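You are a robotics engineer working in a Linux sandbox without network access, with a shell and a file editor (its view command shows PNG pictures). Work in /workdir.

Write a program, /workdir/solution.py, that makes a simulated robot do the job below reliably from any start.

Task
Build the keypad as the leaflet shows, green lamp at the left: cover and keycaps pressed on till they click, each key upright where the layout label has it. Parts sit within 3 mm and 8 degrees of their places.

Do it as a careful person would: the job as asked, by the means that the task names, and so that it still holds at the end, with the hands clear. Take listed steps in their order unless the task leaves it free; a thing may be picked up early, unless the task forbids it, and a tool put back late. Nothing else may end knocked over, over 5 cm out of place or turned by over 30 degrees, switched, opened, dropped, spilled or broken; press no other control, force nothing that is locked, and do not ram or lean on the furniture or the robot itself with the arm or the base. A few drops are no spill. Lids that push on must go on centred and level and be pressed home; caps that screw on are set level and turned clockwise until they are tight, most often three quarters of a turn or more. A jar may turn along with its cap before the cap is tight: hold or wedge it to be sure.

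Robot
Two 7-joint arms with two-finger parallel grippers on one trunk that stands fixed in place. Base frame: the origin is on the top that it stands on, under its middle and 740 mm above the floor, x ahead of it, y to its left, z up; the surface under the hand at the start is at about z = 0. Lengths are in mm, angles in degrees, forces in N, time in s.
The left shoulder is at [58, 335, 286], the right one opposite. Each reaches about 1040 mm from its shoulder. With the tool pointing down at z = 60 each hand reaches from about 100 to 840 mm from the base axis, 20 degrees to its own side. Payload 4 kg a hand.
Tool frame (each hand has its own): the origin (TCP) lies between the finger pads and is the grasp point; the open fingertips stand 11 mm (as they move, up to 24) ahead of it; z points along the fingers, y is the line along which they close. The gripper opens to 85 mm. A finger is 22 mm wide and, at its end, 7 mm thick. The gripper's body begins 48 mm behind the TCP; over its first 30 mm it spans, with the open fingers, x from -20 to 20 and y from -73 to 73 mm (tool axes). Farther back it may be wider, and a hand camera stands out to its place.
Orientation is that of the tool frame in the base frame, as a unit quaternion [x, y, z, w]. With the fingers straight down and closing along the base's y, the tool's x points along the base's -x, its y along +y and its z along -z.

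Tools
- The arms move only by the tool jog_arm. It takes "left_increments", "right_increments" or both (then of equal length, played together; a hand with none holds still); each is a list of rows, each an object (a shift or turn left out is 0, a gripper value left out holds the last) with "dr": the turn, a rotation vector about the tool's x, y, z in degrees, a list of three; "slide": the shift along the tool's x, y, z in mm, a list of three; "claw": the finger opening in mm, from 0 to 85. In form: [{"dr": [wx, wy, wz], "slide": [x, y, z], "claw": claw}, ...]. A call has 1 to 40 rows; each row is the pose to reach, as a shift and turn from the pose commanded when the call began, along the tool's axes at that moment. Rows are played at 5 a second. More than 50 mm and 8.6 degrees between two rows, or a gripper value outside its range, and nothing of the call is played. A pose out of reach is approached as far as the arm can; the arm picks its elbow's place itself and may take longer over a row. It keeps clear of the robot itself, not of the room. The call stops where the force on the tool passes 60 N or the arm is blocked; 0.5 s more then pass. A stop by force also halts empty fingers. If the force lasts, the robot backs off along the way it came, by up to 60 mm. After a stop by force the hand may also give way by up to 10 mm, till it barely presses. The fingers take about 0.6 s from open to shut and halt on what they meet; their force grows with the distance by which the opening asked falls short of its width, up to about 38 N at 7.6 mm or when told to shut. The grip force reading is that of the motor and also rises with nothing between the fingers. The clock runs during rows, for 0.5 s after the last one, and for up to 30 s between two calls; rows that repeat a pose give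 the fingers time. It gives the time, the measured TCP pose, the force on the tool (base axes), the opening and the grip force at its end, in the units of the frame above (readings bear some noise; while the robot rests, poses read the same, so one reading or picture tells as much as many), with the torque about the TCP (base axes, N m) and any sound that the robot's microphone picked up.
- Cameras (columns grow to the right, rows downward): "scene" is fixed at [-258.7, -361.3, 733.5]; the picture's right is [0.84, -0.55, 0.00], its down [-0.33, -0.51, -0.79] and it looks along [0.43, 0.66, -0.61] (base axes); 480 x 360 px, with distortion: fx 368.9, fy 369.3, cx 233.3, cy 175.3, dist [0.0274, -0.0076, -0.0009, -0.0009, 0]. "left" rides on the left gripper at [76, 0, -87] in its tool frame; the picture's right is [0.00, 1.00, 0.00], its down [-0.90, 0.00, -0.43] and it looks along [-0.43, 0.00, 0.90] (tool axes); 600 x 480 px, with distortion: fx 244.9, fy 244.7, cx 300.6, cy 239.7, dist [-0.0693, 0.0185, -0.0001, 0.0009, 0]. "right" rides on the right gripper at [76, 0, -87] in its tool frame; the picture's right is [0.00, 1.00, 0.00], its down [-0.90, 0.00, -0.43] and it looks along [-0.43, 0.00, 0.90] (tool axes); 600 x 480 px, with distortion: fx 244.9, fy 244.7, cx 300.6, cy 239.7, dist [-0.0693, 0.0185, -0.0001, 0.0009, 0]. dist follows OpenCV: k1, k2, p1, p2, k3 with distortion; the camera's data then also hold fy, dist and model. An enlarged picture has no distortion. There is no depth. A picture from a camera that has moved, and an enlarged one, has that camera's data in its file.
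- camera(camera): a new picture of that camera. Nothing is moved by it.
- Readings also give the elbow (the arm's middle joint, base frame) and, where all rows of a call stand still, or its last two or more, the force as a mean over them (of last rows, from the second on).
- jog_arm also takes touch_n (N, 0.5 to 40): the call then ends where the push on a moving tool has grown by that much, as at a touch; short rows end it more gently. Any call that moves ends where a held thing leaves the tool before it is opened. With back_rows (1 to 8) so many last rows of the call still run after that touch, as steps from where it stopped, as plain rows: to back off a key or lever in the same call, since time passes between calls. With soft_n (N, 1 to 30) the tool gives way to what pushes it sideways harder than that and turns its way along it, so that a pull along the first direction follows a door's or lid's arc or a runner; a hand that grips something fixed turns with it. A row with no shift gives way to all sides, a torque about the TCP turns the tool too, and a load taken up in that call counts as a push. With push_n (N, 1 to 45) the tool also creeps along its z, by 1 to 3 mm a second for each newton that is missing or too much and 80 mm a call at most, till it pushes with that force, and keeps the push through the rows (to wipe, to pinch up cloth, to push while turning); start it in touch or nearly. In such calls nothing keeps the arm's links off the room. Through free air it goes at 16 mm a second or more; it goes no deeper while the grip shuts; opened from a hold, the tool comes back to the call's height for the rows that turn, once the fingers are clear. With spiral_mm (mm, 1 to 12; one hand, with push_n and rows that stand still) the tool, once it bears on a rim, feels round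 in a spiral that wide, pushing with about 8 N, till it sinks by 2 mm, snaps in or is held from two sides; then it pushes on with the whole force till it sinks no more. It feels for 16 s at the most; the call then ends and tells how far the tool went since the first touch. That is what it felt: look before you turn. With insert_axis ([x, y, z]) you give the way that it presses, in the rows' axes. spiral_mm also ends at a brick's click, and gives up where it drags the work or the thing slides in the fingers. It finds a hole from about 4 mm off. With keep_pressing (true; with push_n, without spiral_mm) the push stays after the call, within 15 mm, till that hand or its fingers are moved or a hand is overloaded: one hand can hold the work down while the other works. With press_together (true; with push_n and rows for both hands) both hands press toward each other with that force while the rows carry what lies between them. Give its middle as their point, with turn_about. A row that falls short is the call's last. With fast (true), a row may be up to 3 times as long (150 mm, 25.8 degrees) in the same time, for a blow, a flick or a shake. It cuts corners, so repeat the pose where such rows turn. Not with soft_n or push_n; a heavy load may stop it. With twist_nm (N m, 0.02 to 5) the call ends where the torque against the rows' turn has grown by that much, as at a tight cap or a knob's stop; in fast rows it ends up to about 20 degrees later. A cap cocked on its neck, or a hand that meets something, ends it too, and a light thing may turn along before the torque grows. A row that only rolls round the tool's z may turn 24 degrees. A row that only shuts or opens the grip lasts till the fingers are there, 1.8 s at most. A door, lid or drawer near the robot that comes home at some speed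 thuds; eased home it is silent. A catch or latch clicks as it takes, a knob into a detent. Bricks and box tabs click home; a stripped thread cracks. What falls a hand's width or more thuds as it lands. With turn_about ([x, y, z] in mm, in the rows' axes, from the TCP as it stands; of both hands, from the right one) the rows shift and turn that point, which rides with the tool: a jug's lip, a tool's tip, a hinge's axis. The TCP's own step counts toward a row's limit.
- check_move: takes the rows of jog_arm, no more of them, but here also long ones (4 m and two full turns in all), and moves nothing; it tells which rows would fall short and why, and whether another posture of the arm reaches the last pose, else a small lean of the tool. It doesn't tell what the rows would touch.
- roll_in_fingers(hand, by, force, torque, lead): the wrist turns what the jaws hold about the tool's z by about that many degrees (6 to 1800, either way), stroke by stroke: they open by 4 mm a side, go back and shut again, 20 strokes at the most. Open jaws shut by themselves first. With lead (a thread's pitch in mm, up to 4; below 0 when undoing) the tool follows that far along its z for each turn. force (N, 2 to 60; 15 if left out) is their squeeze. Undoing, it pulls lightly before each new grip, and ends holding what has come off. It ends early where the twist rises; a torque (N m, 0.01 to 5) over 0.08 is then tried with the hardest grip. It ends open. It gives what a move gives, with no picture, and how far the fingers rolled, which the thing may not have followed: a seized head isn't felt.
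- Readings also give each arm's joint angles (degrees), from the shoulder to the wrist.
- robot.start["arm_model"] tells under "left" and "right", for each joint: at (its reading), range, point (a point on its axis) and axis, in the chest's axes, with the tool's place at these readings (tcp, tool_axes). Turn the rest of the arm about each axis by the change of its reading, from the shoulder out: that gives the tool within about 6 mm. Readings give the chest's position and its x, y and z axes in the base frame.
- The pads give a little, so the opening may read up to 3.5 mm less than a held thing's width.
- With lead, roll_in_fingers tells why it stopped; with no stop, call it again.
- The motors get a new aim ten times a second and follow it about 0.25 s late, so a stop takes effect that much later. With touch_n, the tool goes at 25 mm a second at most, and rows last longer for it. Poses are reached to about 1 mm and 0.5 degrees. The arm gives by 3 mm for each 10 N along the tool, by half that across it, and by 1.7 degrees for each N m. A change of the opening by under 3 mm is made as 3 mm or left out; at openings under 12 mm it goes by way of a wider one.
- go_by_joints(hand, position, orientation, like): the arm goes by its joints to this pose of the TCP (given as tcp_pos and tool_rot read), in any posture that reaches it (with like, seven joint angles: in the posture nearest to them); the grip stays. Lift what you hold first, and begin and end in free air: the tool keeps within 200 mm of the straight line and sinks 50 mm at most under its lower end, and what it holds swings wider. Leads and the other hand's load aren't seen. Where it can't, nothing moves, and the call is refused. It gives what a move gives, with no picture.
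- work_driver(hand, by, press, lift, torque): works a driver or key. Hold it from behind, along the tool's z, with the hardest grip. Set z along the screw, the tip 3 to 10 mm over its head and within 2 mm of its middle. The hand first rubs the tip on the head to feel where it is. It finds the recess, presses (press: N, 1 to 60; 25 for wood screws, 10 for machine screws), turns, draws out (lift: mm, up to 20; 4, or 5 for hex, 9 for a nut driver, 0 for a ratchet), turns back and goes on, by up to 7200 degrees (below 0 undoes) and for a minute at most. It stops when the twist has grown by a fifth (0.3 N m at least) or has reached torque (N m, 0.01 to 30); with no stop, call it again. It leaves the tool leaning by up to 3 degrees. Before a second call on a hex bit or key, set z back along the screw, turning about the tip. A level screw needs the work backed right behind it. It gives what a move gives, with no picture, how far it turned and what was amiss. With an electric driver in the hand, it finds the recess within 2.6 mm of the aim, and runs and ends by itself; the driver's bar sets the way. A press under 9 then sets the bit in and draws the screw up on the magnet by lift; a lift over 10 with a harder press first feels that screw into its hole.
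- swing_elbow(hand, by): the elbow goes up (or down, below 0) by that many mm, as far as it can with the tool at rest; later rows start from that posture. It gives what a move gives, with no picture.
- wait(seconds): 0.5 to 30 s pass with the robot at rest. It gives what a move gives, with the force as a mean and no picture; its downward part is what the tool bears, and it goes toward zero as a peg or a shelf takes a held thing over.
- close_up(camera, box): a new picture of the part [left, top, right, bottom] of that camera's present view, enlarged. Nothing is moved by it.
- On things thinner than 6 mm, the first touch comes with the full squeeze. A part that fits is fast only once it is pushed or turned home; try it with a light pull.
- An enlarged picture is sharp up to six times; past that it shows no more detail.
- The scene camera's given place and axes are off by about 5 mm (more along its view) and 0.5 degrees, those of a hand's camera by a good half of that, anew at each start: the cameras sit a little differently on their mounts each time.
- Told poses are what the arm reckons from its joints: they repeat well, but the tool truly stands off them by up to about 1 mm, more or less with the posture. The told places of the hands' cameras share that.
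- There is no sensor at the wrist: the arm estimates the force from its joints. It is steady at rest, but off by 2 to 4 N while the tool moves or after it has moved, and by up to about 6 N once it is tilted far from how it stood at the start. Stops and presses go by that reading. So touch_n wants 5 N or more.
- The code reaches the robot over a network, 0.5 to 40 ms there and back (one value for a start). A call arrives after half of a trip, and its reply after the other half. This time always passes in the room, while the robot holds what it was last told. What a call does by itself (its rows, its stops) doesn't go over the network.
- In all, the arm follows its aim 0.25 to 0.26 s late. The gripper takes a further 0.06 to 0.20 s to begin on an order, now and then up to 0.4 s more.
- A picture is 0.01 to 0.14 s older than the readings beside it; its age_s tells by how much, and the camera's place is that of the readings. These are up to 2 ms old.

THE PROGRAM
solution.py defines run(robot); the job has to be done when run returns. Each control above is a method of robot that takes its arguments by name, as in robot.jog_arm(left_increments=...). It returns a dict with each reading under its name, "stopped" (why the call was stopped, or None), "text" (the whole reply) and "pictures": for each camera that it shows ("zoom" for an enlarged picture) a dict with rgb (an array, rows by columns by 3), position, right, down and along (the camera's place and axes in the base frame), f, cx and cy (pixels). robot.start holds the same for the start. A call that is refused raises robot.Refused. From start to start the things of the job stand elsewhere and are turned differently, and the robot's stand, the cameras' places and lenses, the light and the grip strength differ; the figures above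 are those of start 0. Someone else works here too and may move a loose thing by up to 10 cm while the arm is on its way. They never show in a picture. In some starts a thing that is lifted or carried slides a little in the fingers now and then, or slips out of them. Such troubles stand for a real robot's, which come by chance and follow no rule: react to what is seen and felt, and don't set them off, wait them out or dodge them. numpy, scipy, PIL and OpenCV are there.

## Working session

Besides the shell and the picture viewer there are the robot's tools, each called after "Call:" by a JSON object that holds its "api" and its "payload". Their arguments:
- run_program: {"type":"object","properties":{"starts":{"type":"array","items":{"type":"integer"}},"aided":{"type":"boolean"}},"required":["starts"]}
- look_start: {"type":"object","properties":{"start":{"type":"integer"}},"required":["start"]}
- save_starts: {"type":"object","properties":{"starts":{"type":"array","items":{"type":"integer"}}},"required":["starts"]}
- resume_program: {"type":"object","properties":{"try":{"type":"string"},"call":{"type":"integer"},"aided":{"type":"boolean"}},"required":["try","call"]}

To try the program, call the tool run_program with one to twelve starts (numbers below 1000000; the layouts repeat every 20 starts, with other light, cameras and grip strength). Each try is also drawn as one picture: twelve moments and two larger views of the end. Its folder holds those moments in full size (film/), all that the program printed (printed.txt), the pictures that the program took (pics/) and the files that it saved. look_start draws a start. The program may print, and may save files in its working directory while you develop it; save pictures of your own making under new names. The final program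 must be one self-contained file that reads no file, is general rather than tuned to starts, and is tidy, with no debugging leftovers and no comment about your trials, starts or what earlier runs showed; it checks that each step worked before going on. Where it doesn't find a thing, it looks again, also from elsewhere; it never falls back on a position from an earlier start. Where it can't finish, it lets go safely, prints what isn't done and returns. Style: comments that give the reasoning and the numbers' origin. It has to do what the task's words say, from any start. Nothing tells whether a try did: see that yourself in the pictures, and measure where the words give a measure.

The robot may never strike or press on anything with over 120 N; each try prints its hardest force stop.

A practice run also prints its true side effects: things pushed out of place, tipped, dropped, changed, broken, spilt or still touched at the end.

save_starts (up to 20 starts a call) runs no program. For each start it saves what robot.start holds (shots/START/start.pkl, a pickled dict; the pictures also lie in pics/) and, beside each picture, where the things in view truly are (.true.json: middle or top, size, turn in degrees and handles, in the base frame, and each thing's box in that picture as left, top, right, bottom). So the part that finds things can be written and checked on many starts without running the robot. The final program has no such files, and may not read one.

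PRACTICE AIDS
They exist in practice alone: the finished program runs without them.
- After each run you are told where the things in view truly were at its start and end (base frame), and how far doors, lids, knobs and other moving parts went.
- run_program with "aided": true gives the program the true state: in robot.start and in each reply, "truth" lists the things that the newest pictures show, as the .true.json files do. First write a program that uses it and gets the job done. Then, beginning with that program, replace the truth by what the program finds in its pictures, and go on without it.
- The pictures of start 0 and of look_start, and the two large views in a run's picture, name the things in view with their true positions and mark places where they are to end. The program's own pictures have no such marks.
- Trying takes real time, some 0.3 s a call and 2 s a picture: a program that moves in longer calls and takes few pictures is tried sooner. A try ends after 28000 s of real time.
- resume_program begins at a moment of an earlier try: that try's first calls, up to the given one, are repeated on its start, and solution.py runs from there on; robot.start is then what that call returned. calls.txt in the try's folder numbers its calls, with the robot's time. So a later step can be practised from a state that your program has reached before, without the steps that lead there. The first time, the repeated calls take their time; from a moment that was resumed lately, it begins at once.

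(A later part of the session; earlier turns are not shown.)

```bash
cd /workdir && cat src/20_vision.py; cat dev/suffix.py
```

```text
# -------------------------------------------------------------------- seeing

def camera_pose(picture):
    """The camera's pose as the robot tells it (x right, y down, z along the view)."""
    pose = np.eye(4)
    axes = np.c_[picture["right"], picture["down"], picture["along"]]
    pose[:3, :3] = Rotation.from_matrix(axes).as_matrix()
    pose[:3, 3] = picture["position"]
    return pose


class Lens:
    """Maps points in a camera's frame to pixels."""

    def __init__(self, picture):
        self.focal = np.array([picture["f"], picture.get("fy", picture["f"])])
        # The given centre counts from the picture's corner, OpenCV from its first pixel.
        self.centre = np.array([picture["cx"], picture["cy"]]) - 0.5
        self.dist = picture.get("dist", np.zeros(5))
        self.size = np.array(picture["rgb"].shape[1::-1])

    def pixels(self, points):
        depth = np.maximum(points[..., 2], 1.0)
        x, y = points[..., 0] / depth, points[..., 1] / depth
        k1, k2, p1, p2, k3 = self.dist
        r2 = np.minimum(x * x + y * y, 4.0)     # far outside the picture the series fails
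        gain = 1 + r2 * (k1 + r2 * (k2 + r2 * k3))
        return self.centre + self.focal * np.stack(
            [x * gain + 2 * p1 * x * y + p2 * (r2 + 2 * x * x),
             y * gain + 2 * p2 * x * y + p1 * (r2 + 2 * y * y)], axis=-1)


class View:
    """A hand camera's picture, with its pose and what blocks its sight."""

    def __init__(self, picture, mount_error, gain, tool, opening):
        self.rgb = picture["rgb"].astype(np.float32) * np.float32(gain)
        self.lens = Lens(picture)
        self.told = camera_pose(picture)
        self.pose = self.told @ mount_error
        self.tool = tool
        # Boxes round the palm and, on each side, the finger and its linkage.
        inner, tip = opening / 2, tip_ahead(opening)
        self.blinds = [(tool, (-24, -50, -100), (22, 50, -57))]
        for side in (1, -1):
            self.blinds += [
                (tool, (-12, side * (inner - 0.5), tip - 42), (12, side * (inner + 13), tip + 1)),
                (tool, (-21, side * (inner + 1), -100), (21, side * 80, tip - 36))]

    def pixels(self, points):
        return self.lens.pixels(moved(np.linalg.inv(self.pose), points))

    def shows(self, points, border=1.0):
        uv = self.pixels(points)
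        shown = ((uv >= border) & (uv <= self.lens.size - 1 - border)).all(axis=-1)
        for pose, corner, opposite in self.blinds:
            inverse = np.linalg.inv(pose)
            eye = moved(inverse, self.pose[:3, 3])
            ray = moved(inverse, points) - eye + 1e-9
            first, second = (corner - eye) / ray, (opposite - eye) / ray
            enters = np.minimum(first, second).max(axis=-1)
            leaves = np.maximum(first, second).min(axis=-1)
            shown &= (enters > np.minimum(leaves, 1.0)) | (leaves < 0)
        return shown

    def sample(self, uv):
        uv = np.atleast_2d(uv).astype(np.float32)
        table = uv.reshape(len(uv), -1, 2)
        colours = cv2.remap(self.rgb, table, None, cv2.INTER_LINEAR, borderMode=cv2.BORDER_REPLICATE)
        return colours.reshape(uv.shape[:-1] + (3,))

    def colours(self, points):
        return self.sample(self.pixels(points))


def likeness(rgb, colour):
    """1 for this colour, falling to 0 for others.

    Shadows and gloss change the brightness by a third or so but hardly the
    ratios between the channels, so these count three times as much.
    """
    ratio = np.log((rgb + 4.0) / (np.asarray(colour) + 4.0))
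    red, blue = ratio[..., 0] - ratio[..., 1], ratio[..., 2] - ratio[..., 1]
    return np.exp(-0.5 * ((red ** 2 + blue ** 2) / 0.13 ** 2 + (ratio.mean(axis=-1) / 0.4) ** 2))


def contrast(difference):
    """The size of a difference in colour. Hue counts most: grey plate and wood are equally bright."""
    grey = difference.mean(axis=-1, keepdims=True)
    return np.linalg.norm(grey + 2.5 * (difference - grey), axis=-1)


def find_edges(view, pose, outline, depth, rim, reach):
    """Looks for the real edge up to `reach` mm to either side of each point of an outline.

    Gives the points that are in sight, and for each the edge's pixel, the
    outward direction there, the pixels per mm, and whether there is an edge.
    """
    outline = outline[view.shows(moved(pose, outline[:, :3]), border=5)]
    if len(outline) < 8:
        return outline[:0], np.zeros((0, 2)), np.zeros((0, 2)), np.zeros(0), np.zeros(0, bool)
    points = moved(pose, outline[:, :3])
    uv = view.pixels(points)
    along = unit(view.pixels(moved(pose, outline[:, :3] + outline[:, 3:])) - uv)
    out = np.c_[-along[:, 1], along[:, 0]]
    scale = view.lens.focal[0] / ((points - view.pose[:3, 3]) @ view.pose[:3, 2])
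    span = np.clip(reach * scale, 1.5, 40.0)[:, None]
    foot = view.pixels(moved(pose, outline[:, :3] - (0, 0, depth)))
    flank = np.maximum(((foot - uv) * out).sum(axis=1), rim * scale)[:, None, None]

    # Colours across the outline in steps of half a pixel, averaged a little along it.
    steps = np.arange(-2 * np.ceil(span.max()) - 8, 2 * np.ceil(span.max()) + 9) / 2
    line = uv[:, None] + steps[:, None] * out[:, None]
    profile = np.mean([view.sample(line + k * along[:, None]) for k in (-1.5, 0, 1.5)], axis=0)
    slope = contrast(gaussian_filter1d(profile, 1.5, axis=1, order=1))

    # An edge counts if it has the face's colour 2.5 px inside and another one outside.
    # The hand's shadow darkens stretches of the face by up to a half.
    within = view.sample(uv - (span + 3) * out) + 1
    face = np.median(within, axis=0)
    light = median_filter(within.sum(axis=1), 11, mode="nearest") / face.sum()
    face = face * np.clip(light, 0.5, 1.3)[:, None, None]
    size = np.linalg.norm(face, axis=2) + 30
    inside, outside = np.roll(profile, 5, axis=1), np.roll(profile, -5, axis=1)
    like_face = np.exp(-(contrast(inside - face) / (0.27 * size)) ** 2)
    # The foot of the part's flank (`depth` high) is an edge too, and so is a `rim`
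    # of what lies under it; but these have a change of shade just further in.
    shade = np.linalg.norm(view.sample(line - (flank + 2.5) * out[:, None])
                           - view.sample(line - 2.5 * out[:, None]), axis=2)
    like_face *= np.exp(-(shade / (0.12 * size)) ** 2)
    usable = ((slope >= np.roll(slope, 1, axis=1)) & (slope > np.roll(slope, -1, axis=1))
              & (np.abs(steps) <= span) & (like_face > 0.2)
              & (np.linalg.norm(inside - outside, axis=2) > 0.07 * size))
    merit = usable * np.sqrt(slope) * like_face * np.exp(-0.5 * (steps / span) ** 2)
    rows, best = np.arange(len(uv)), np.clip(merit.argmax(axis=1), 1, len(steps) - 2)
    before, peak, after = (slope[rows, best + k] for k in (-1, 0, 1))
    vertex = np.clip(0.5 * (before - after) / np.minimum(before - 2 * peak + after, -1e-6), -1, 1)
    edges = uv + (steps[best] + vertex / 2)[:, None] * out
    return outline, edges, out, scale, usable[rows, best]


def fit(views, outlines, placing, spread, reach):
    """Finds the numbers x for which placing(x, view) lays the outlines on the pictures' edges.

    `outlines` holds each outline with its depth and rim for find_edges().
    `spread` tells how far from 0 each number is expected, `reach` how far off
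    the edges may be at first. The reach shrinks from round to round, and points
    that miss by much count less and less. Gives x, the points in sight, and
    which of them lie on an edge in the end.
    """
    spread = np.asarray(spread, float)
    x = np.zeros(len(spread))
    reaches = [r for r in reach * 0.6 ** np.arange(8) if r > 1.0] + [0.9, 0.7]
    for reach in reaches:
        found = [(view, *find_edges(view, placing(x, view), *outline, reach))
                 for view in views for outline in outlines]

        def misses(x):
            return np.concatenate([
                ((view.pixels(moved(placing(x, view), points[:, :3])) - edges) * out).sum(axis=1)
                / scale for view, points, edges, out, scale, _ in found])

        is_edge = np.concatenate([entry[-1] for entry in found])
        miss = misses(x)
        slopes = np.stack([(misses(x + 1e-3 * step) - miss) / 1e-3
                           for step in np.diag(spread)], axis=1)
        for softness in (reach / 2, reach / 3, reach / 4):
            # Neighbouring points err alike, so each is trusted to 1 mm only, not to 0.1.
            weight = is_edge / (1 + (miss / softness) ** 2)
            step = np.linalg.solve(slopes.T * weight @ slopes + np.eye(len(x)),
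                                   -(slopes.T * weight) @ miss - x / np.maximum(spread, 1e-9))
            x, miss = x + step * spread, miss + slopes @ step
    scales = np.concatenate([entry[4] for entry in found])
    on_edge = is_edge & (np.abs(miss) < np.maximum(0.5, 0.8 / scales))
    return x, np.vstack([entry[1] for entry in found]), on_edge


def face_colour(view, part, pose):
    """The colour that a part shows just inside its outline."""
    points = moved(pose, part.outline[:, :3] * (0.96, 0.88, 1))
    shown = view.shows(points)
    return np.median(view.colours(points)[shown], axis=0) if shown.any() else np.zeros(3)


def measure(view, part, guess, spread, reach, width=1.0):
    """A part's pose near a guess, or None if the picture does not bear it out.

    `spread` is the guess's error in frame()'s six numbers. A `width` under 1
    is for a sheet that is squeezed to about that share of its width.
    """
    def placing(x, _):
        return guess @ frame(*x[:6]) @ np.diag([1, width + x[6], 1, 1])

    outline, rim = part.outline, 0.0
    if part in SHEETS:      # the plate stands out from them by 3.2 mm
        outline = np.vstack([outline] + [hole(x, y, part.top, HOLE_RADIUS) for x, y, _ in HOLES])
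        rim = 3.2 * width
    x, points, on_edge = fit([view], [(outline, part.top, rim)], placing,
                             [*spread, 0.1 * (width < 1)], reach)
    # Both sides and an end have to be there. What is seen flatter than 1 in 3 is too
    # crowded to tell.
    sight = unit(view.pose[:3, 3] - moved(placing(x, view), points[:, :3]))
    telling = (sight[:, 2] > 0.33) & (abs(points[:, :2]) > np.subtract(part.half, 0.01)).any(axis=1)
    sides = [on_edge[telling & (points[:, 3 + axis] * sign > 0.99)].sum()
             for axis in (0, 1) for sign in (1, -1)]
    if min(sides[:2]) < 8 or max(sides[2:]) < 4 or on_edge[telling].mean() < 0.5:
        return None
    if likeness(face_colour(view, part, placing(x, view)), part.colour) < 0.15:
        return None
    return guess @ frame(*x[:6])


def mark_contrast(view, part, pose):
    """Up to 1 if the part's marks are where this pose has them, below 0 if at the other end."""
    patch = grid((-1.5, 0, 1.5), (-1.5, 0, 1.5), part.top).reshape(-1, 3)
    marks = np.vstack([patch + (x, y, 0) for x, y, _ in part.marks])
    weights = np.repeat([weight for _, _, weight in part.marks], len(patch))
    points = np.array([moved(pose, marks), moved(pose @ frame(yaw=180), marks)])
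    here, there = likeness(view.colours(points), face_colour(view, part, pose))
    shown = view.shows(points).all(axis=0)
    return (weights * (here - there))[shown].mean() if shown.any() else 0.0


def refine(view, part, pose):
    """A part's pose near a rough guess, or None."""
    roll = 10 if part in SHEETS else 2      # a sheet that hangs on both pins leans by up to 14
    for _ in range(2):      # from far off, the first fit may stop at a neighbouring edge
        if pose is not None:
            pose = measure(view, part, pose, (10, 10, 6, 5, 2, roll), 8)
    return pose


def confirm(view, part, pose):
    """The same for a guess that may be the wrong way round."""
    pose = refine(view, part, pose)
    way_round = 0 if pose is None else mark_contrast(view, part, pose)
    if abs(way_round) < 0.25:
        return None
    return pose if way_round > 0 else pose @ frame(yaw=180)


def search(view, part, level, middle, radius):
    """Poses in which the picture shows a part lying at about this height, the likeliest first.

    The picture is redrawn as seen from above, and a box of the part's size is
    slid and turned over it: it has to be full of the part's colour, with little
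    of that colour round it.
    """
    step = 3.0
    ticks = np.arange(-radius - 150, radius + 151, step)
    points = grid(middle[0] + ticks, middle[1] + ticks, level + part.top)
    rgb = view.colours(points)
    like = likeness(rgb, part.colour) + (likeness(rgb, PAPER) if part is JIG else 0)
    like = (like * view.shows(points)).astype(np.float32)
    inner = 2 * np.round(np.divide(part.half, step) - 0.5).astype(int) + 1
    outer = inner + 8
    best, best_yaw = np.zeros_like(like), np.zeros_like(like)
    for yaw in range(0, 180, 3):
        turn = cv2.getRotationMatrix2D(((len(ticks) - 1) / 2,) * 2, yaw, 1.0)
        upright = cv2.warpAffine(like, turn, like.shape)
        within, around = (cv2.boxFilter(upright, -1, tuple(size), normalize=False)
                          for size in (inner, outer))
        score = within / inner.prod() - (around - within) / (outer.prod() - inner.prod())
        score = cv2.warpAffine(score, turn, like.shape, flags=cv2.WARP_INVERSE_MAP + cv2.INTER_LINEAR)
        best_yaw[score > best] = yaw
        best = np.maximum(best, score)
    peaks = ((best == maximum_filter(best, 15)) & (best > 0.15)
             & (np.hypot(*np.meshgrid(ticks, ticks)) <= radius))
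    for index in sorted(zip(*np.nonzero(peaks)), key=lambda index: -best[index])[:4]:
        pose = confirm(view, part, frame(*points[index][:2], level, best_yaw[index]))
        if pose is not None:
            yield pose


JIG_OUTLINES = [(JIG.outline, JIG.top, 0.0), (LABEL, 0.0, 0.0)]


def cell_shift(view, jig, other_view, other_jig, cell):
    """How far from a cell of the label one view shows the print that the other has there, or None."""
    step, reach = 0.5, 24       # 12 mm to each side: just short of the next cell's half
    ticks = np.arange(-2 * reach, 2 * reach + 1) * step
    wide = cell + grid(ticks, ticks)
    narrow = wide[reach:-reach, reach:-reach]
    scores = cv2.matchTemplate(view.colours(moved(jig, wide)),
                               other_view.colours(moved(other_jig, narrow)), cv2.TM_CCOEFF_NORMED)
    shift = narrow[np.unravel_index(scores.argmax(), scores.shape)] - cell
    return shift if scores.max() > 0.7 and view.shows(moved(jig, narrow + shift)).all() else None


def calibrate(views, sighting):
    """The error of a camera's told mount and the jig's pose, from views of it from several sides.

    The mount's error turns with the hand while the jig stays, which tells the
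    two apart. The first view shows the whole jig at the pose `sighting`. The
    label's print, which has no look-alikes, ties the other views to that one
    closely enough for the edges to be told apart.
    """
    x, y, _, yaw, _, _ = numbers(sighting)
    jig = frame(x, y, 0, yaw)
    # The mount's six spreads are from the robot's description. The jig stands on
    # the table, which leaves its x, y and yaw.
    spread = np.array([4, 4, 8, 0.5, 0.5, 0.5, 10, 10, 3])
    ties = [(views[0], corner, views[0].pixels(moved(sighting, corner))) for corner in JIG.box()[1::2]]

    def result(x):
        return frame(*x[:6]), jig @ frame(x[6], x[7], 0, x[8])

    def placing(x, view):
        mount_error, pose = result(x)
        return view.pose @ between(view.told @ mount_error, pose)

    def misses(x):
        poses = {view: placing(x, view) for view in views}
        return np.concatenate([x / spread] + [view.pixels(moved(poses[view], point)) - pixel
                                              for view, point, pixel in ties])

    rough = least_squares(misses, 0 * spread).x
    for view in views[1:]:
        for cell in CELLS:
            shift = cell_shift(view, placing(rough, view), views[0], sighting, cell)
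            if shift is not None:
                ties.append((view, cell, view.pixels(moved(placing(rough, view), cell + shift))))
        rough = least_squares(misses, rough, loss="soft_l1").x
    x, _, on_edge = fit(views, JIG_OUTLINES, lambda x, view: placing(rough + x, view), spread, 1.6)
    if len({view for view, _, _ in ties}) < 3 or on_edge.mean() < 0.6:
        raise Setback("the pictures of the jig do not agree")
    return result(rough + x)


def sight_jig(view, jig):
    """The jig's pose as this view has it, which differs a little with the arm's posture."""
    x, _, _ = fit([view], JIG_OUTLINES, lambda x, _: jig @ frame(*x), (1.2, 1.2, 0.5, 0.2), 2.6)
    return jig @ frame(*x)


class Legends:
    """The keys' legends as the label shows them, to find and tell the keys by.

    A key bears its cell's glyph at 0.68 of the size, 0.9 mm above its middle,
    with a bar under it. The bar tells 6 from 9, and a key from other print.
    """
    STEP = 0.4
    TICKS = np.arange(-18, 19) * STEP
    TURNS = np.arange(0, 360, 6)

    def __init__(self, view, jig):
        spots = grid(self.TICKS, self.TICKS)
        self.disc = np.linalg.norm(spots, axis=-1) <= 7.25   # on the top at any turn
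        x, y, _ = spots[self.disc].T
        self.shading = np.linalg.qr(np.c_[x ** 0, x, y].astype(np.float32))[0]
        self.colours, self.patterns = [], []
        turned = np.array([moved(frame(yaw=-turn), spots[self.disc]) for turn in self.TURNS])
        x, y = turned[..., 0], turned[..., 1]
        bar = np.clip((3.15 - abs(x)) / 0.6 + 0.5, 0, 1) * np.clip((0.45 - abs(y + 5.23)) / 0.6 + 0.5, 0, 1)
        for middle in CELLS:
            cell = jig @ frame(*middle)
            on_label = np.clip((turned - (-0.1, 0.9, 0)) / 0.68, -9.5, 9.5)
            if not view.shows(moved(cell, on_label[0])).all():
                raise Setback("the label is partly hidden")
            rgb = view.colours(moved(cell, on_label))
            self.colours.append(np.median(rgb[0], axis=0))
            grey = rgb.mean(axis=-1) - self.colours[-1].mean()
            self.patterns.append(grey / max(np.percentile(grey, [2, 98]), key=abs) + bar)
        self.patterns = unit(self.flatten(np.array(self.patterns))).astype(np.float32)
        self.bar = bar

    def flatten(self, samples):
        """The samples without their mean and the gentle shading that gloss lays over them."""
        return samples - samples @ self.shading @ self.shading.T

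    @staticmethod
    def tint(colour):
        """The colour's hue, near 0 for white; gloss adds only white, so it stays."""
        hue = colour - colour.mean()
        return hue / (np.linalg.norm(hue) + 25)

    def match(self, view, plane, radius, swing=180):
        """Reads a key that stands within `radius` and `swing` degrees of this pose, in its plane.

        Gives for each slot how well the print agrees with its legend (up to 1),
        the doubt that colour and bar cast on that, and the pose if it is that key.
        """
        count, side = int(radius / self.STEP), len(self.TICKS)
        ticks = np.arange(-count - side // 2, count + side // 2 + 1) * self.STEP
        rgb = view.colours(moved(plane, grid(ticks, ticks, KEY.top)))
        windows = np.lib.stride_tricks.sliding_window_view(rgb, self.disc.shape, axis=(0, 1))
        windows = self.flatten(windows[..., self.disc])
        # Gloss can make a key brighter than its matt print, or just as bright. So the
        # legend may show in any mix of the channels that stands out from the grain.
        mixing = windows @ windows.swapaxes(-1, -2)
        grain = 0.01 * np.trace(mixing, axis1=-2, axis2=-1) + 4 * self.disc.sum()
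        windows = np.linalg.inv(np.linalg.cholesky(
            mixing + grain[..., None, None] * np.eye(3)).astype(np.float32)) @ windows
        turns = np.flatnonzero(abs(wrap(self.TURNS)) <= swing)
        turns = turns[np.argsort(wrap(self.TURNS[turns]))]
        scores, doubts, poses = [], [], []
        for patterns, colour in zip(self.patterns, self.colours):
            mixes = np.tensordot(patterns[turns], windows, axes=(1, 3))
            table = np.linalg.norm(mixes, axis=-1)
            turn, v, u = index = np.unravel_index(table.argmax(), table.shape)
            fine = np.array(index, float)
            for axis in range(3):       # the top of a parabola through the neighbours
                line = table[index[:axis] + (slice(None),) + index[axis + 1:]]
                before, peak, after = line.take(index[axis] + np.arange(-1, 2), mode="wrap")
                fine[axis] += np.clip(0.5 * (before - after) / min(before - 2 * peak + after, -1e-6), -1, 1)
            face = np.median(rgb[v:v + side, u:u + side][self.disc], axis=0)
            bar = self.bar[turns[turn]]
            barred = unit(mixes[index]) @ windows[v, u] @ bar > 0.25 * (patterns[turns[turn]] @ bar)
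            scores.append(table[index])
            doubts.append(0.25 * (np.linalg.norm(self.tint(face) - self.tint(colour)) + (not barred)))
            poses.append(plane @ frame((fine[2] - count) * self.STEP, (fine[1] - count) * self.STEP,
                                       0, self.TURNS[turns[0]] + fine[0] * self.TURNS[1]))
        return np.array(scores), np.array(doubts), poses

    def scan(self, view, floor):
        """match() for every spot of fine print over this grid of points, 0.7 mm apart."""
        tops = floor + (0, 0, KEY.top)
        grey = np.log(view.colours(tops).mean(axis=-1) + 20)
        strokes = np.abs(cv2.GaussianBlur(grey, (0, 0), 0.7) - cv2.GaussianBlur(grey, (0, 0), 2.0))
        busy = cv2.GaussianBlur(strokes, (0, 0), 6.0)
        spots = (busy == maximum_filter(busy, 17)) & (busy > 0.012)
        shown = view.shows(tops[spots], border=10)
        busiest = np.argsort(-busy[spots][shown])[:70]
        return [self.match(view, frame(*spot), 6.0) for spot in floor[spots][shown][busiest]]




# ---- development only
import pickle as _pk, traceback as _tb, time as _time
np.set_printoptions(suppress=True, precision=2, linewidth=200)
_LOG = []
_T = {}
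def log(*a):
    _LOG.append(' '.join(str(x) for x in a))
class _Rec:
    def __init__(s, robot):
        s._r = robot; s.start = robot.start; s.Refused = robot.Refused; s.calls = []
    def __getattr__(s, name):
        def f(**kw):
            r = getattr(s._r, name)(**kw)
            c = dict(r)
            if c.get('pictures'):
                c['pictures'] = {k: {**p, 'rgb': cv2.imencode('.png', p['rgb'])[1]} for k, p in c['pictures'].items()}
            s.calls.append((name, kw, c))
            n = len(s.calls); _T['n'] = n
            if r.get('truth'): _T['truth'] = r['truth']
            if 'time' in r:
                h = 'right' if ('right_increments' in kw or kw.get('hand') == 'right') else 'left'
                extra = [l for l in r['text'].split('\n') if not l.startswith(('left_', 'right_', 'chest', 'time', 'left joints', 'right joints'))]
                rows = kw.get(h + '_increments', [])
                T = np.eye(4); T[:3, :3] = Rotation.from_quat(r[h + '_tool_rot']).as_matrix(); T[:3, 3] = r[h + '_tcp_pos']
                log(f'   #{n} t={r["time"]:.1f} {h[0]} {name if name != "jog_arm" else len(rows)}', aim_for(T, -180), 'F', r[h + '_force'], 'w', r[h + '_width'], r[h + '_grasp_force'],
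                    'j', [round(j) for j in r[h + '_joint angles']], ' | '.join(e[:110] if 'changed by' in e else e[:400] for e in extra))
            else:
                log(f'   #{n} {name}', kw.get('box', ''))
            return r
        return f
def _truth(name, near=None):
    out = [t for t in _T.get('truth', []) if name in t['name']]
    if near is not None: out = sorted(out, key=lambda t: np.linalg.norm(np.array(t['centre'][:2]) - near[:2]))[:1]
    return [(t['centre'], t['yaw'], t['tilt'], t['foot_top_z']) for t in out]
_measure = measure
def measure(view, part, guess, spread, reach, width=1.0):
    p = _measure(view, part, guess, spread, reach, width)
    if reach != 8 or p is not None:
        log('  measure', part.name, reach, None if p is None else numbers(p), '' if p is None else ('vs guess', numbers(between(guess, p))), _truth(part.name.split()[0]) if part is not JIG else '')
    return p
_sight = sight_jig
def sight_jig(view, jig):
    p = _sight(view, jig); log('  sight_jig', numbers(between(jig, p))[:4]); return p
_cal = calibrate
def calibrate(views, s):
    e, j = _cal(views, s); log('  calibrate', numbers(e), numbers(j @ NEST)); return e, j
_read = Builder.read_key
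def _rk(self, view, slot, guess, radius, swing, known=True):
    sc, db, ps = self.legends.match(view, guess, radius, swing)
    if not known: sc = sc - db
    log('  read', slot, '%.2f other %.2f' % (sc[slot], np.delete(sc, slot).max()), numbers(ps[slot]), 'vs guess', numbers(between(guess, ps[slot]))[[0, 1, 3]], _truth('keycap', guess[:3, 3]))
    return _read(self, view, slot, guess, radius, swing, known)
Builder.read_key = _rk
_note = Builder.note_keys
def _nk(self, *a):
    _note(self, *a); log('  keys', {int(k): numbers(v)[:4].round().astype(int).tolist() for k, v in sorted(self.keys.items())}, 'gain', self.hand.gain)
Builder.note_keys = _nk
_persist = Builder.persist
def _ps(self, what, step):
    log('==', what); _persist(self, what, step)
Builder.persist = _ps
_print = print
def print(*a):
    log('!!', *a); _print('#%s' % _T.get('n'), *a)
_run = run
def run(robot):
    rec = _Rec(robot); t0 = _time.time()
    try:
        (globals().get('probe') or _run)(rec)
    except Exception:
        print(_tb.format_exc())
    finally:
        _print('calls', len(rec.calls), 'real s', round(_time.time() - t0))
        open('log.txt', 'w').write('\n'.join(_LOG) + '\n')
        if True:
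            _pk.dump((robot.start, rec.calls), open('calls.pkl', 'wb'))
```

```bash
cd /workdir && python3 tmp/g2.py 046 053 038 2>&1 | cut -c1-330; ls runs/053_start37 runs/053_start37/film
```

```text
038_start13 0 cover [326, 88, 29] [21, 37] tilt 0 p [-1, -6] c [0, 0] d [0, 1][21, 26] | cover [325, 88, 28] [20, 36] tilt 0 p [0, -6] c [1, 0] d [1, 0][21, 26] [-3.5, 4.0, 16.8]z54.8
038_start15 2 cover [325, 288, 29] [21, 37] tilt 0 p [-1, -6] c [-1, 1] d [0, 1][21, 26] | cover [324, 288, 28] [20, 36] tilt 0 p [1, -6] c [0, 0] d [1, 0][21, 26] [0.5, 0.0, 19.0]z55.7
038_start25 1 cover [325, -12, 29] [21, 37] tilt 0 p [0, -6] c [0, 1] d [1, 1][21, 26] | cover [326, -12, 28] [20, 36] tilt 0 p [0, -6] c [-1, 1] d [0, 1][21, 26] [-2.3, 1.3, 12.6]z55.3
038_start27 0 cover [275, -62, 29] [21, 37] tilt 0 p [0, -6] c [1, 1] d [0, 1][21, 26] | cover [275, -62, 28] [20, 36] tilt 0 p [0, -6] c [1, 0] d [0, 0][21, 26] [0.6, -5.8, 19.2]z55.1
038_start28 30 cover [275, 538, 29] [21, 37] tilt 0 p [1, -6] c [0, 0] d [1, 1][21, 26] |  [-3.5, -4.6, 22.6]z55.2
038_start29 0 cover [275, 538, 29] [21, 37] tilt 0 p [0, -7] c [-1, 0] d [0, 0][21, 26] | cover [275, 538, 28] [20, 36] tilt 0 p [0, -6] c [-1, 0] d [0, 0][21, 26] [-1.5, -3.9, 21.5]z54.8
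038_start31 0 cover [326, 338, 29] [21, 37] tilt 0 p [0, -6] c [-1, 0] d [0, 0][21, 26] | cover [326, 338, 28] [20, 36] tilt 0 p [0, -6] c [-1, 0] d [0, 0][21, 26] [-2.3, 0.9, 15.1]z54.9
046_start16 0 cover [325, -212, 30] [21, 39] tilt 0 p [1, -6] c [1, 0] d [1, 0][21, 26] | cover [324, -212, 28] [20, 36] tilt 0 p [0, -6] c [0, 0] d [0, 0][21, 26] [0.4, -2.1, 25.4]z53.7
046_start17 0 cover [325, 388, 29] [21, 37] tilt 0 p [0, -6] c [0, 0] d [0, 0][21, 26] | cover [325, 388, 28] [20, 36] tilt 0 p [0, -6] c [1, 0] d [1, 0][21, 26] [-2.5, 0.4, 21.7]z53.3
046_start34 2 cover [276, 237, 29] [21, 37] tilt 0 p [-1, -6] c [-1, 0] d [0, 0][21, 26] | cover [274, 237, 28] [20, 36] tilt 0 p [0, -6] c [0, 0] d [1, 0][21, 26] [-3.6, -1.8, 27.1]z55.1
046_start36 0 cover [325, -212, 29] [21, 37] tilt 0 p [0, -6] c [-1, 0] d [0, 1][21, 26] | cover [325, -212, 28] [20, 36] tilt 0 p [0, -6] c [-1, 0] d [0, 1][21, 26] [-4.6, -0.7, 22.7]z53.8
046_start45 0 cover [325, -12, 29] [21, 37] tilt 0 p [0, -6] c [0, 0] d [1, 1][21, 26] | cover [326, -12, 28] [20, 36] tilt 0 p [0, -6] c [-1, 0] d [0, 0][21, 26] [-3.3, 4.4, 23.6]z53.3
046_start47 0 cover [276, -62, 29] [21, 37] tilt 0 p [0, -6] c [0, 0] d [0, 1][21, 26] | cover [276, -62, 28] [20, 36] tilt 0 p [0, -6] c [0, 0] d [0, 1][21, 26] [-3.6, -4.4, 16.5]z53.6
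046_start49 2 cover [276, 538, 30] [21, 39] tilt 1 p [0, -6] c [-1, 0] d [0, 0][21, 26] | cover [275, 538, 28] [20, 36] tilt 0 p [0, -6] c [-1, 0] d [0, 0][21, 26] [-2.3, -3.9, 25.8]z53.9
053_start20 2 cover [275, 337, 29] [21, 37] tilt 0 p [0, -5] c [0, 1] d [0, 0][21, 26] | cover [275, 337, 28] [20, 36] tilt 0 p [0, -6] c [-1, 1] d [0, 0][21, 26] [-1.9, -3.3, 19.0]z55.3
053_start21 0 cover [325, 237, 29] [21, 37] tilt 0 p [0, -6] c [0, 0] d [1, 0][21, 26] | cover [325, 238, 28] [20, 36] tilt 0 p [0, -6] c [0, -1] d [1, -1][21, 26] [-1.6, -1.3, 20.3]z53.5
053_start24 0 cover [325, 288, 29] [21, 37] tilt 0 p [1, -6] c [0, 0] d [1, 0][21, 26] | cover [326, 288, 28] [20, 36] tilt 0 p [0, -6] c [-1, 0] d [0, 0][21, 26] [-0.9, -0.4, 21.8]z53.6
053_start26 0 cover [326, 388, 29] [21, 37] tilt 0 p [0, -6] c [0, 1] d [0, 0][21, 26] | cover [326, 388, 28] [20, 36] tilt 0 p [0, -6] c [0, 1] d [0, 0][21, 26] [-3.0, 0.1, 22.2]z53.5
053_start30 0 cover [325, 338, 29] [21, 37] tilt 0 p [0, -6] c [0, -1] d [1, 0][21, 26] | cover [325, 338, 28] [20, 36] tilt 0 p [0, -6] c [0, -1] d [1, 0][21, 26] [-2.8, -1.9, 25.6]z53.7
053_start32 0 cover [325, 288, 29] [21, 37] tilt 0 p [0, -6] c [0, 0] d [1, 1][21, 26] | cover [325, 288, 28] [20, 36] tilt 0 p [0, -6] c [0, 0] d [1, 1][21, 26] [-2.0, 0.3, 24.6]z53.5
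053_start33 7 cover [325, 88, 30] [21, 39] tilt 0 p [0, -6] c [0, 1] d [1, 0][21, 26] | cover [325, 88, 28] [20, 36] tilt 0 p [1, -6] c [0, 0] d [1, 0][21, 26] [-3.9, -9.6, 37.4]z53.8
053_start35 1 cover [325, 287, 29] [21, 37] tilt 0 p [0, -5] c [-1, 1] d [0, 1][21, 26] | cover [325, 288, 28] [20, 36] tilt 0 p [0, -6] c [0, 0] d [1, 0][21, 26] [-4.9, 0.2, 27.1]z53.9
053_start37 78 cover [325, 388, 29] [21, 37] tilt 0 p [0, -6] c [-1, 0] d [0, 0][20, 27] |  [-3.7, -1.4, 26.0]z54.2
053_start38 0 cover [326, 387, 29] [21, 37] tilt 0 p [0, -6] c [0, 0] d [0, 0][21, 26] | cover [326, 387, 28] [20, 36] tilt 0 p [0, -6] c [0, 0] d [0, 0][21, 26] [-2.8, -1.1, 26.2]z53.6
053_start39 0 cover [326, 238, 30] [21, 39] tilt 0 p [0, -6] c [0, 1] d [0, 0][21, 26] | cover [324, 238, 28] [20, 36] tilt 0 p [0, -6] c [0, 0] d [1, 0][21, 26] [0.8, 0.8, 21.4]z53.9
053_start43 0 cover [326, 287, 29] [21, 37] tilt 0 p [0, -6] c [0, -1] d [0, -1][21, 26] | cover [326, 287, 28] [20, 36] tilt 0 p [0, -6] c [0, -1] d [0, -1][21, 26] [-4.8, 0.8, 25.4]z53.4
runs/053_start37:
calls.pkl
calls.txt
film
film.png
log.txt
pics
printed.txt
solution.py

runs/053_start37/film:
00_0s.png
01_36s.png
02_90s.png
03_131s.png
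04_207s.png
05_290s.png
06_448s.png
07_621s.png
08_765s.png
09_896s.png
10_1105s.png
11_1242s.png
```

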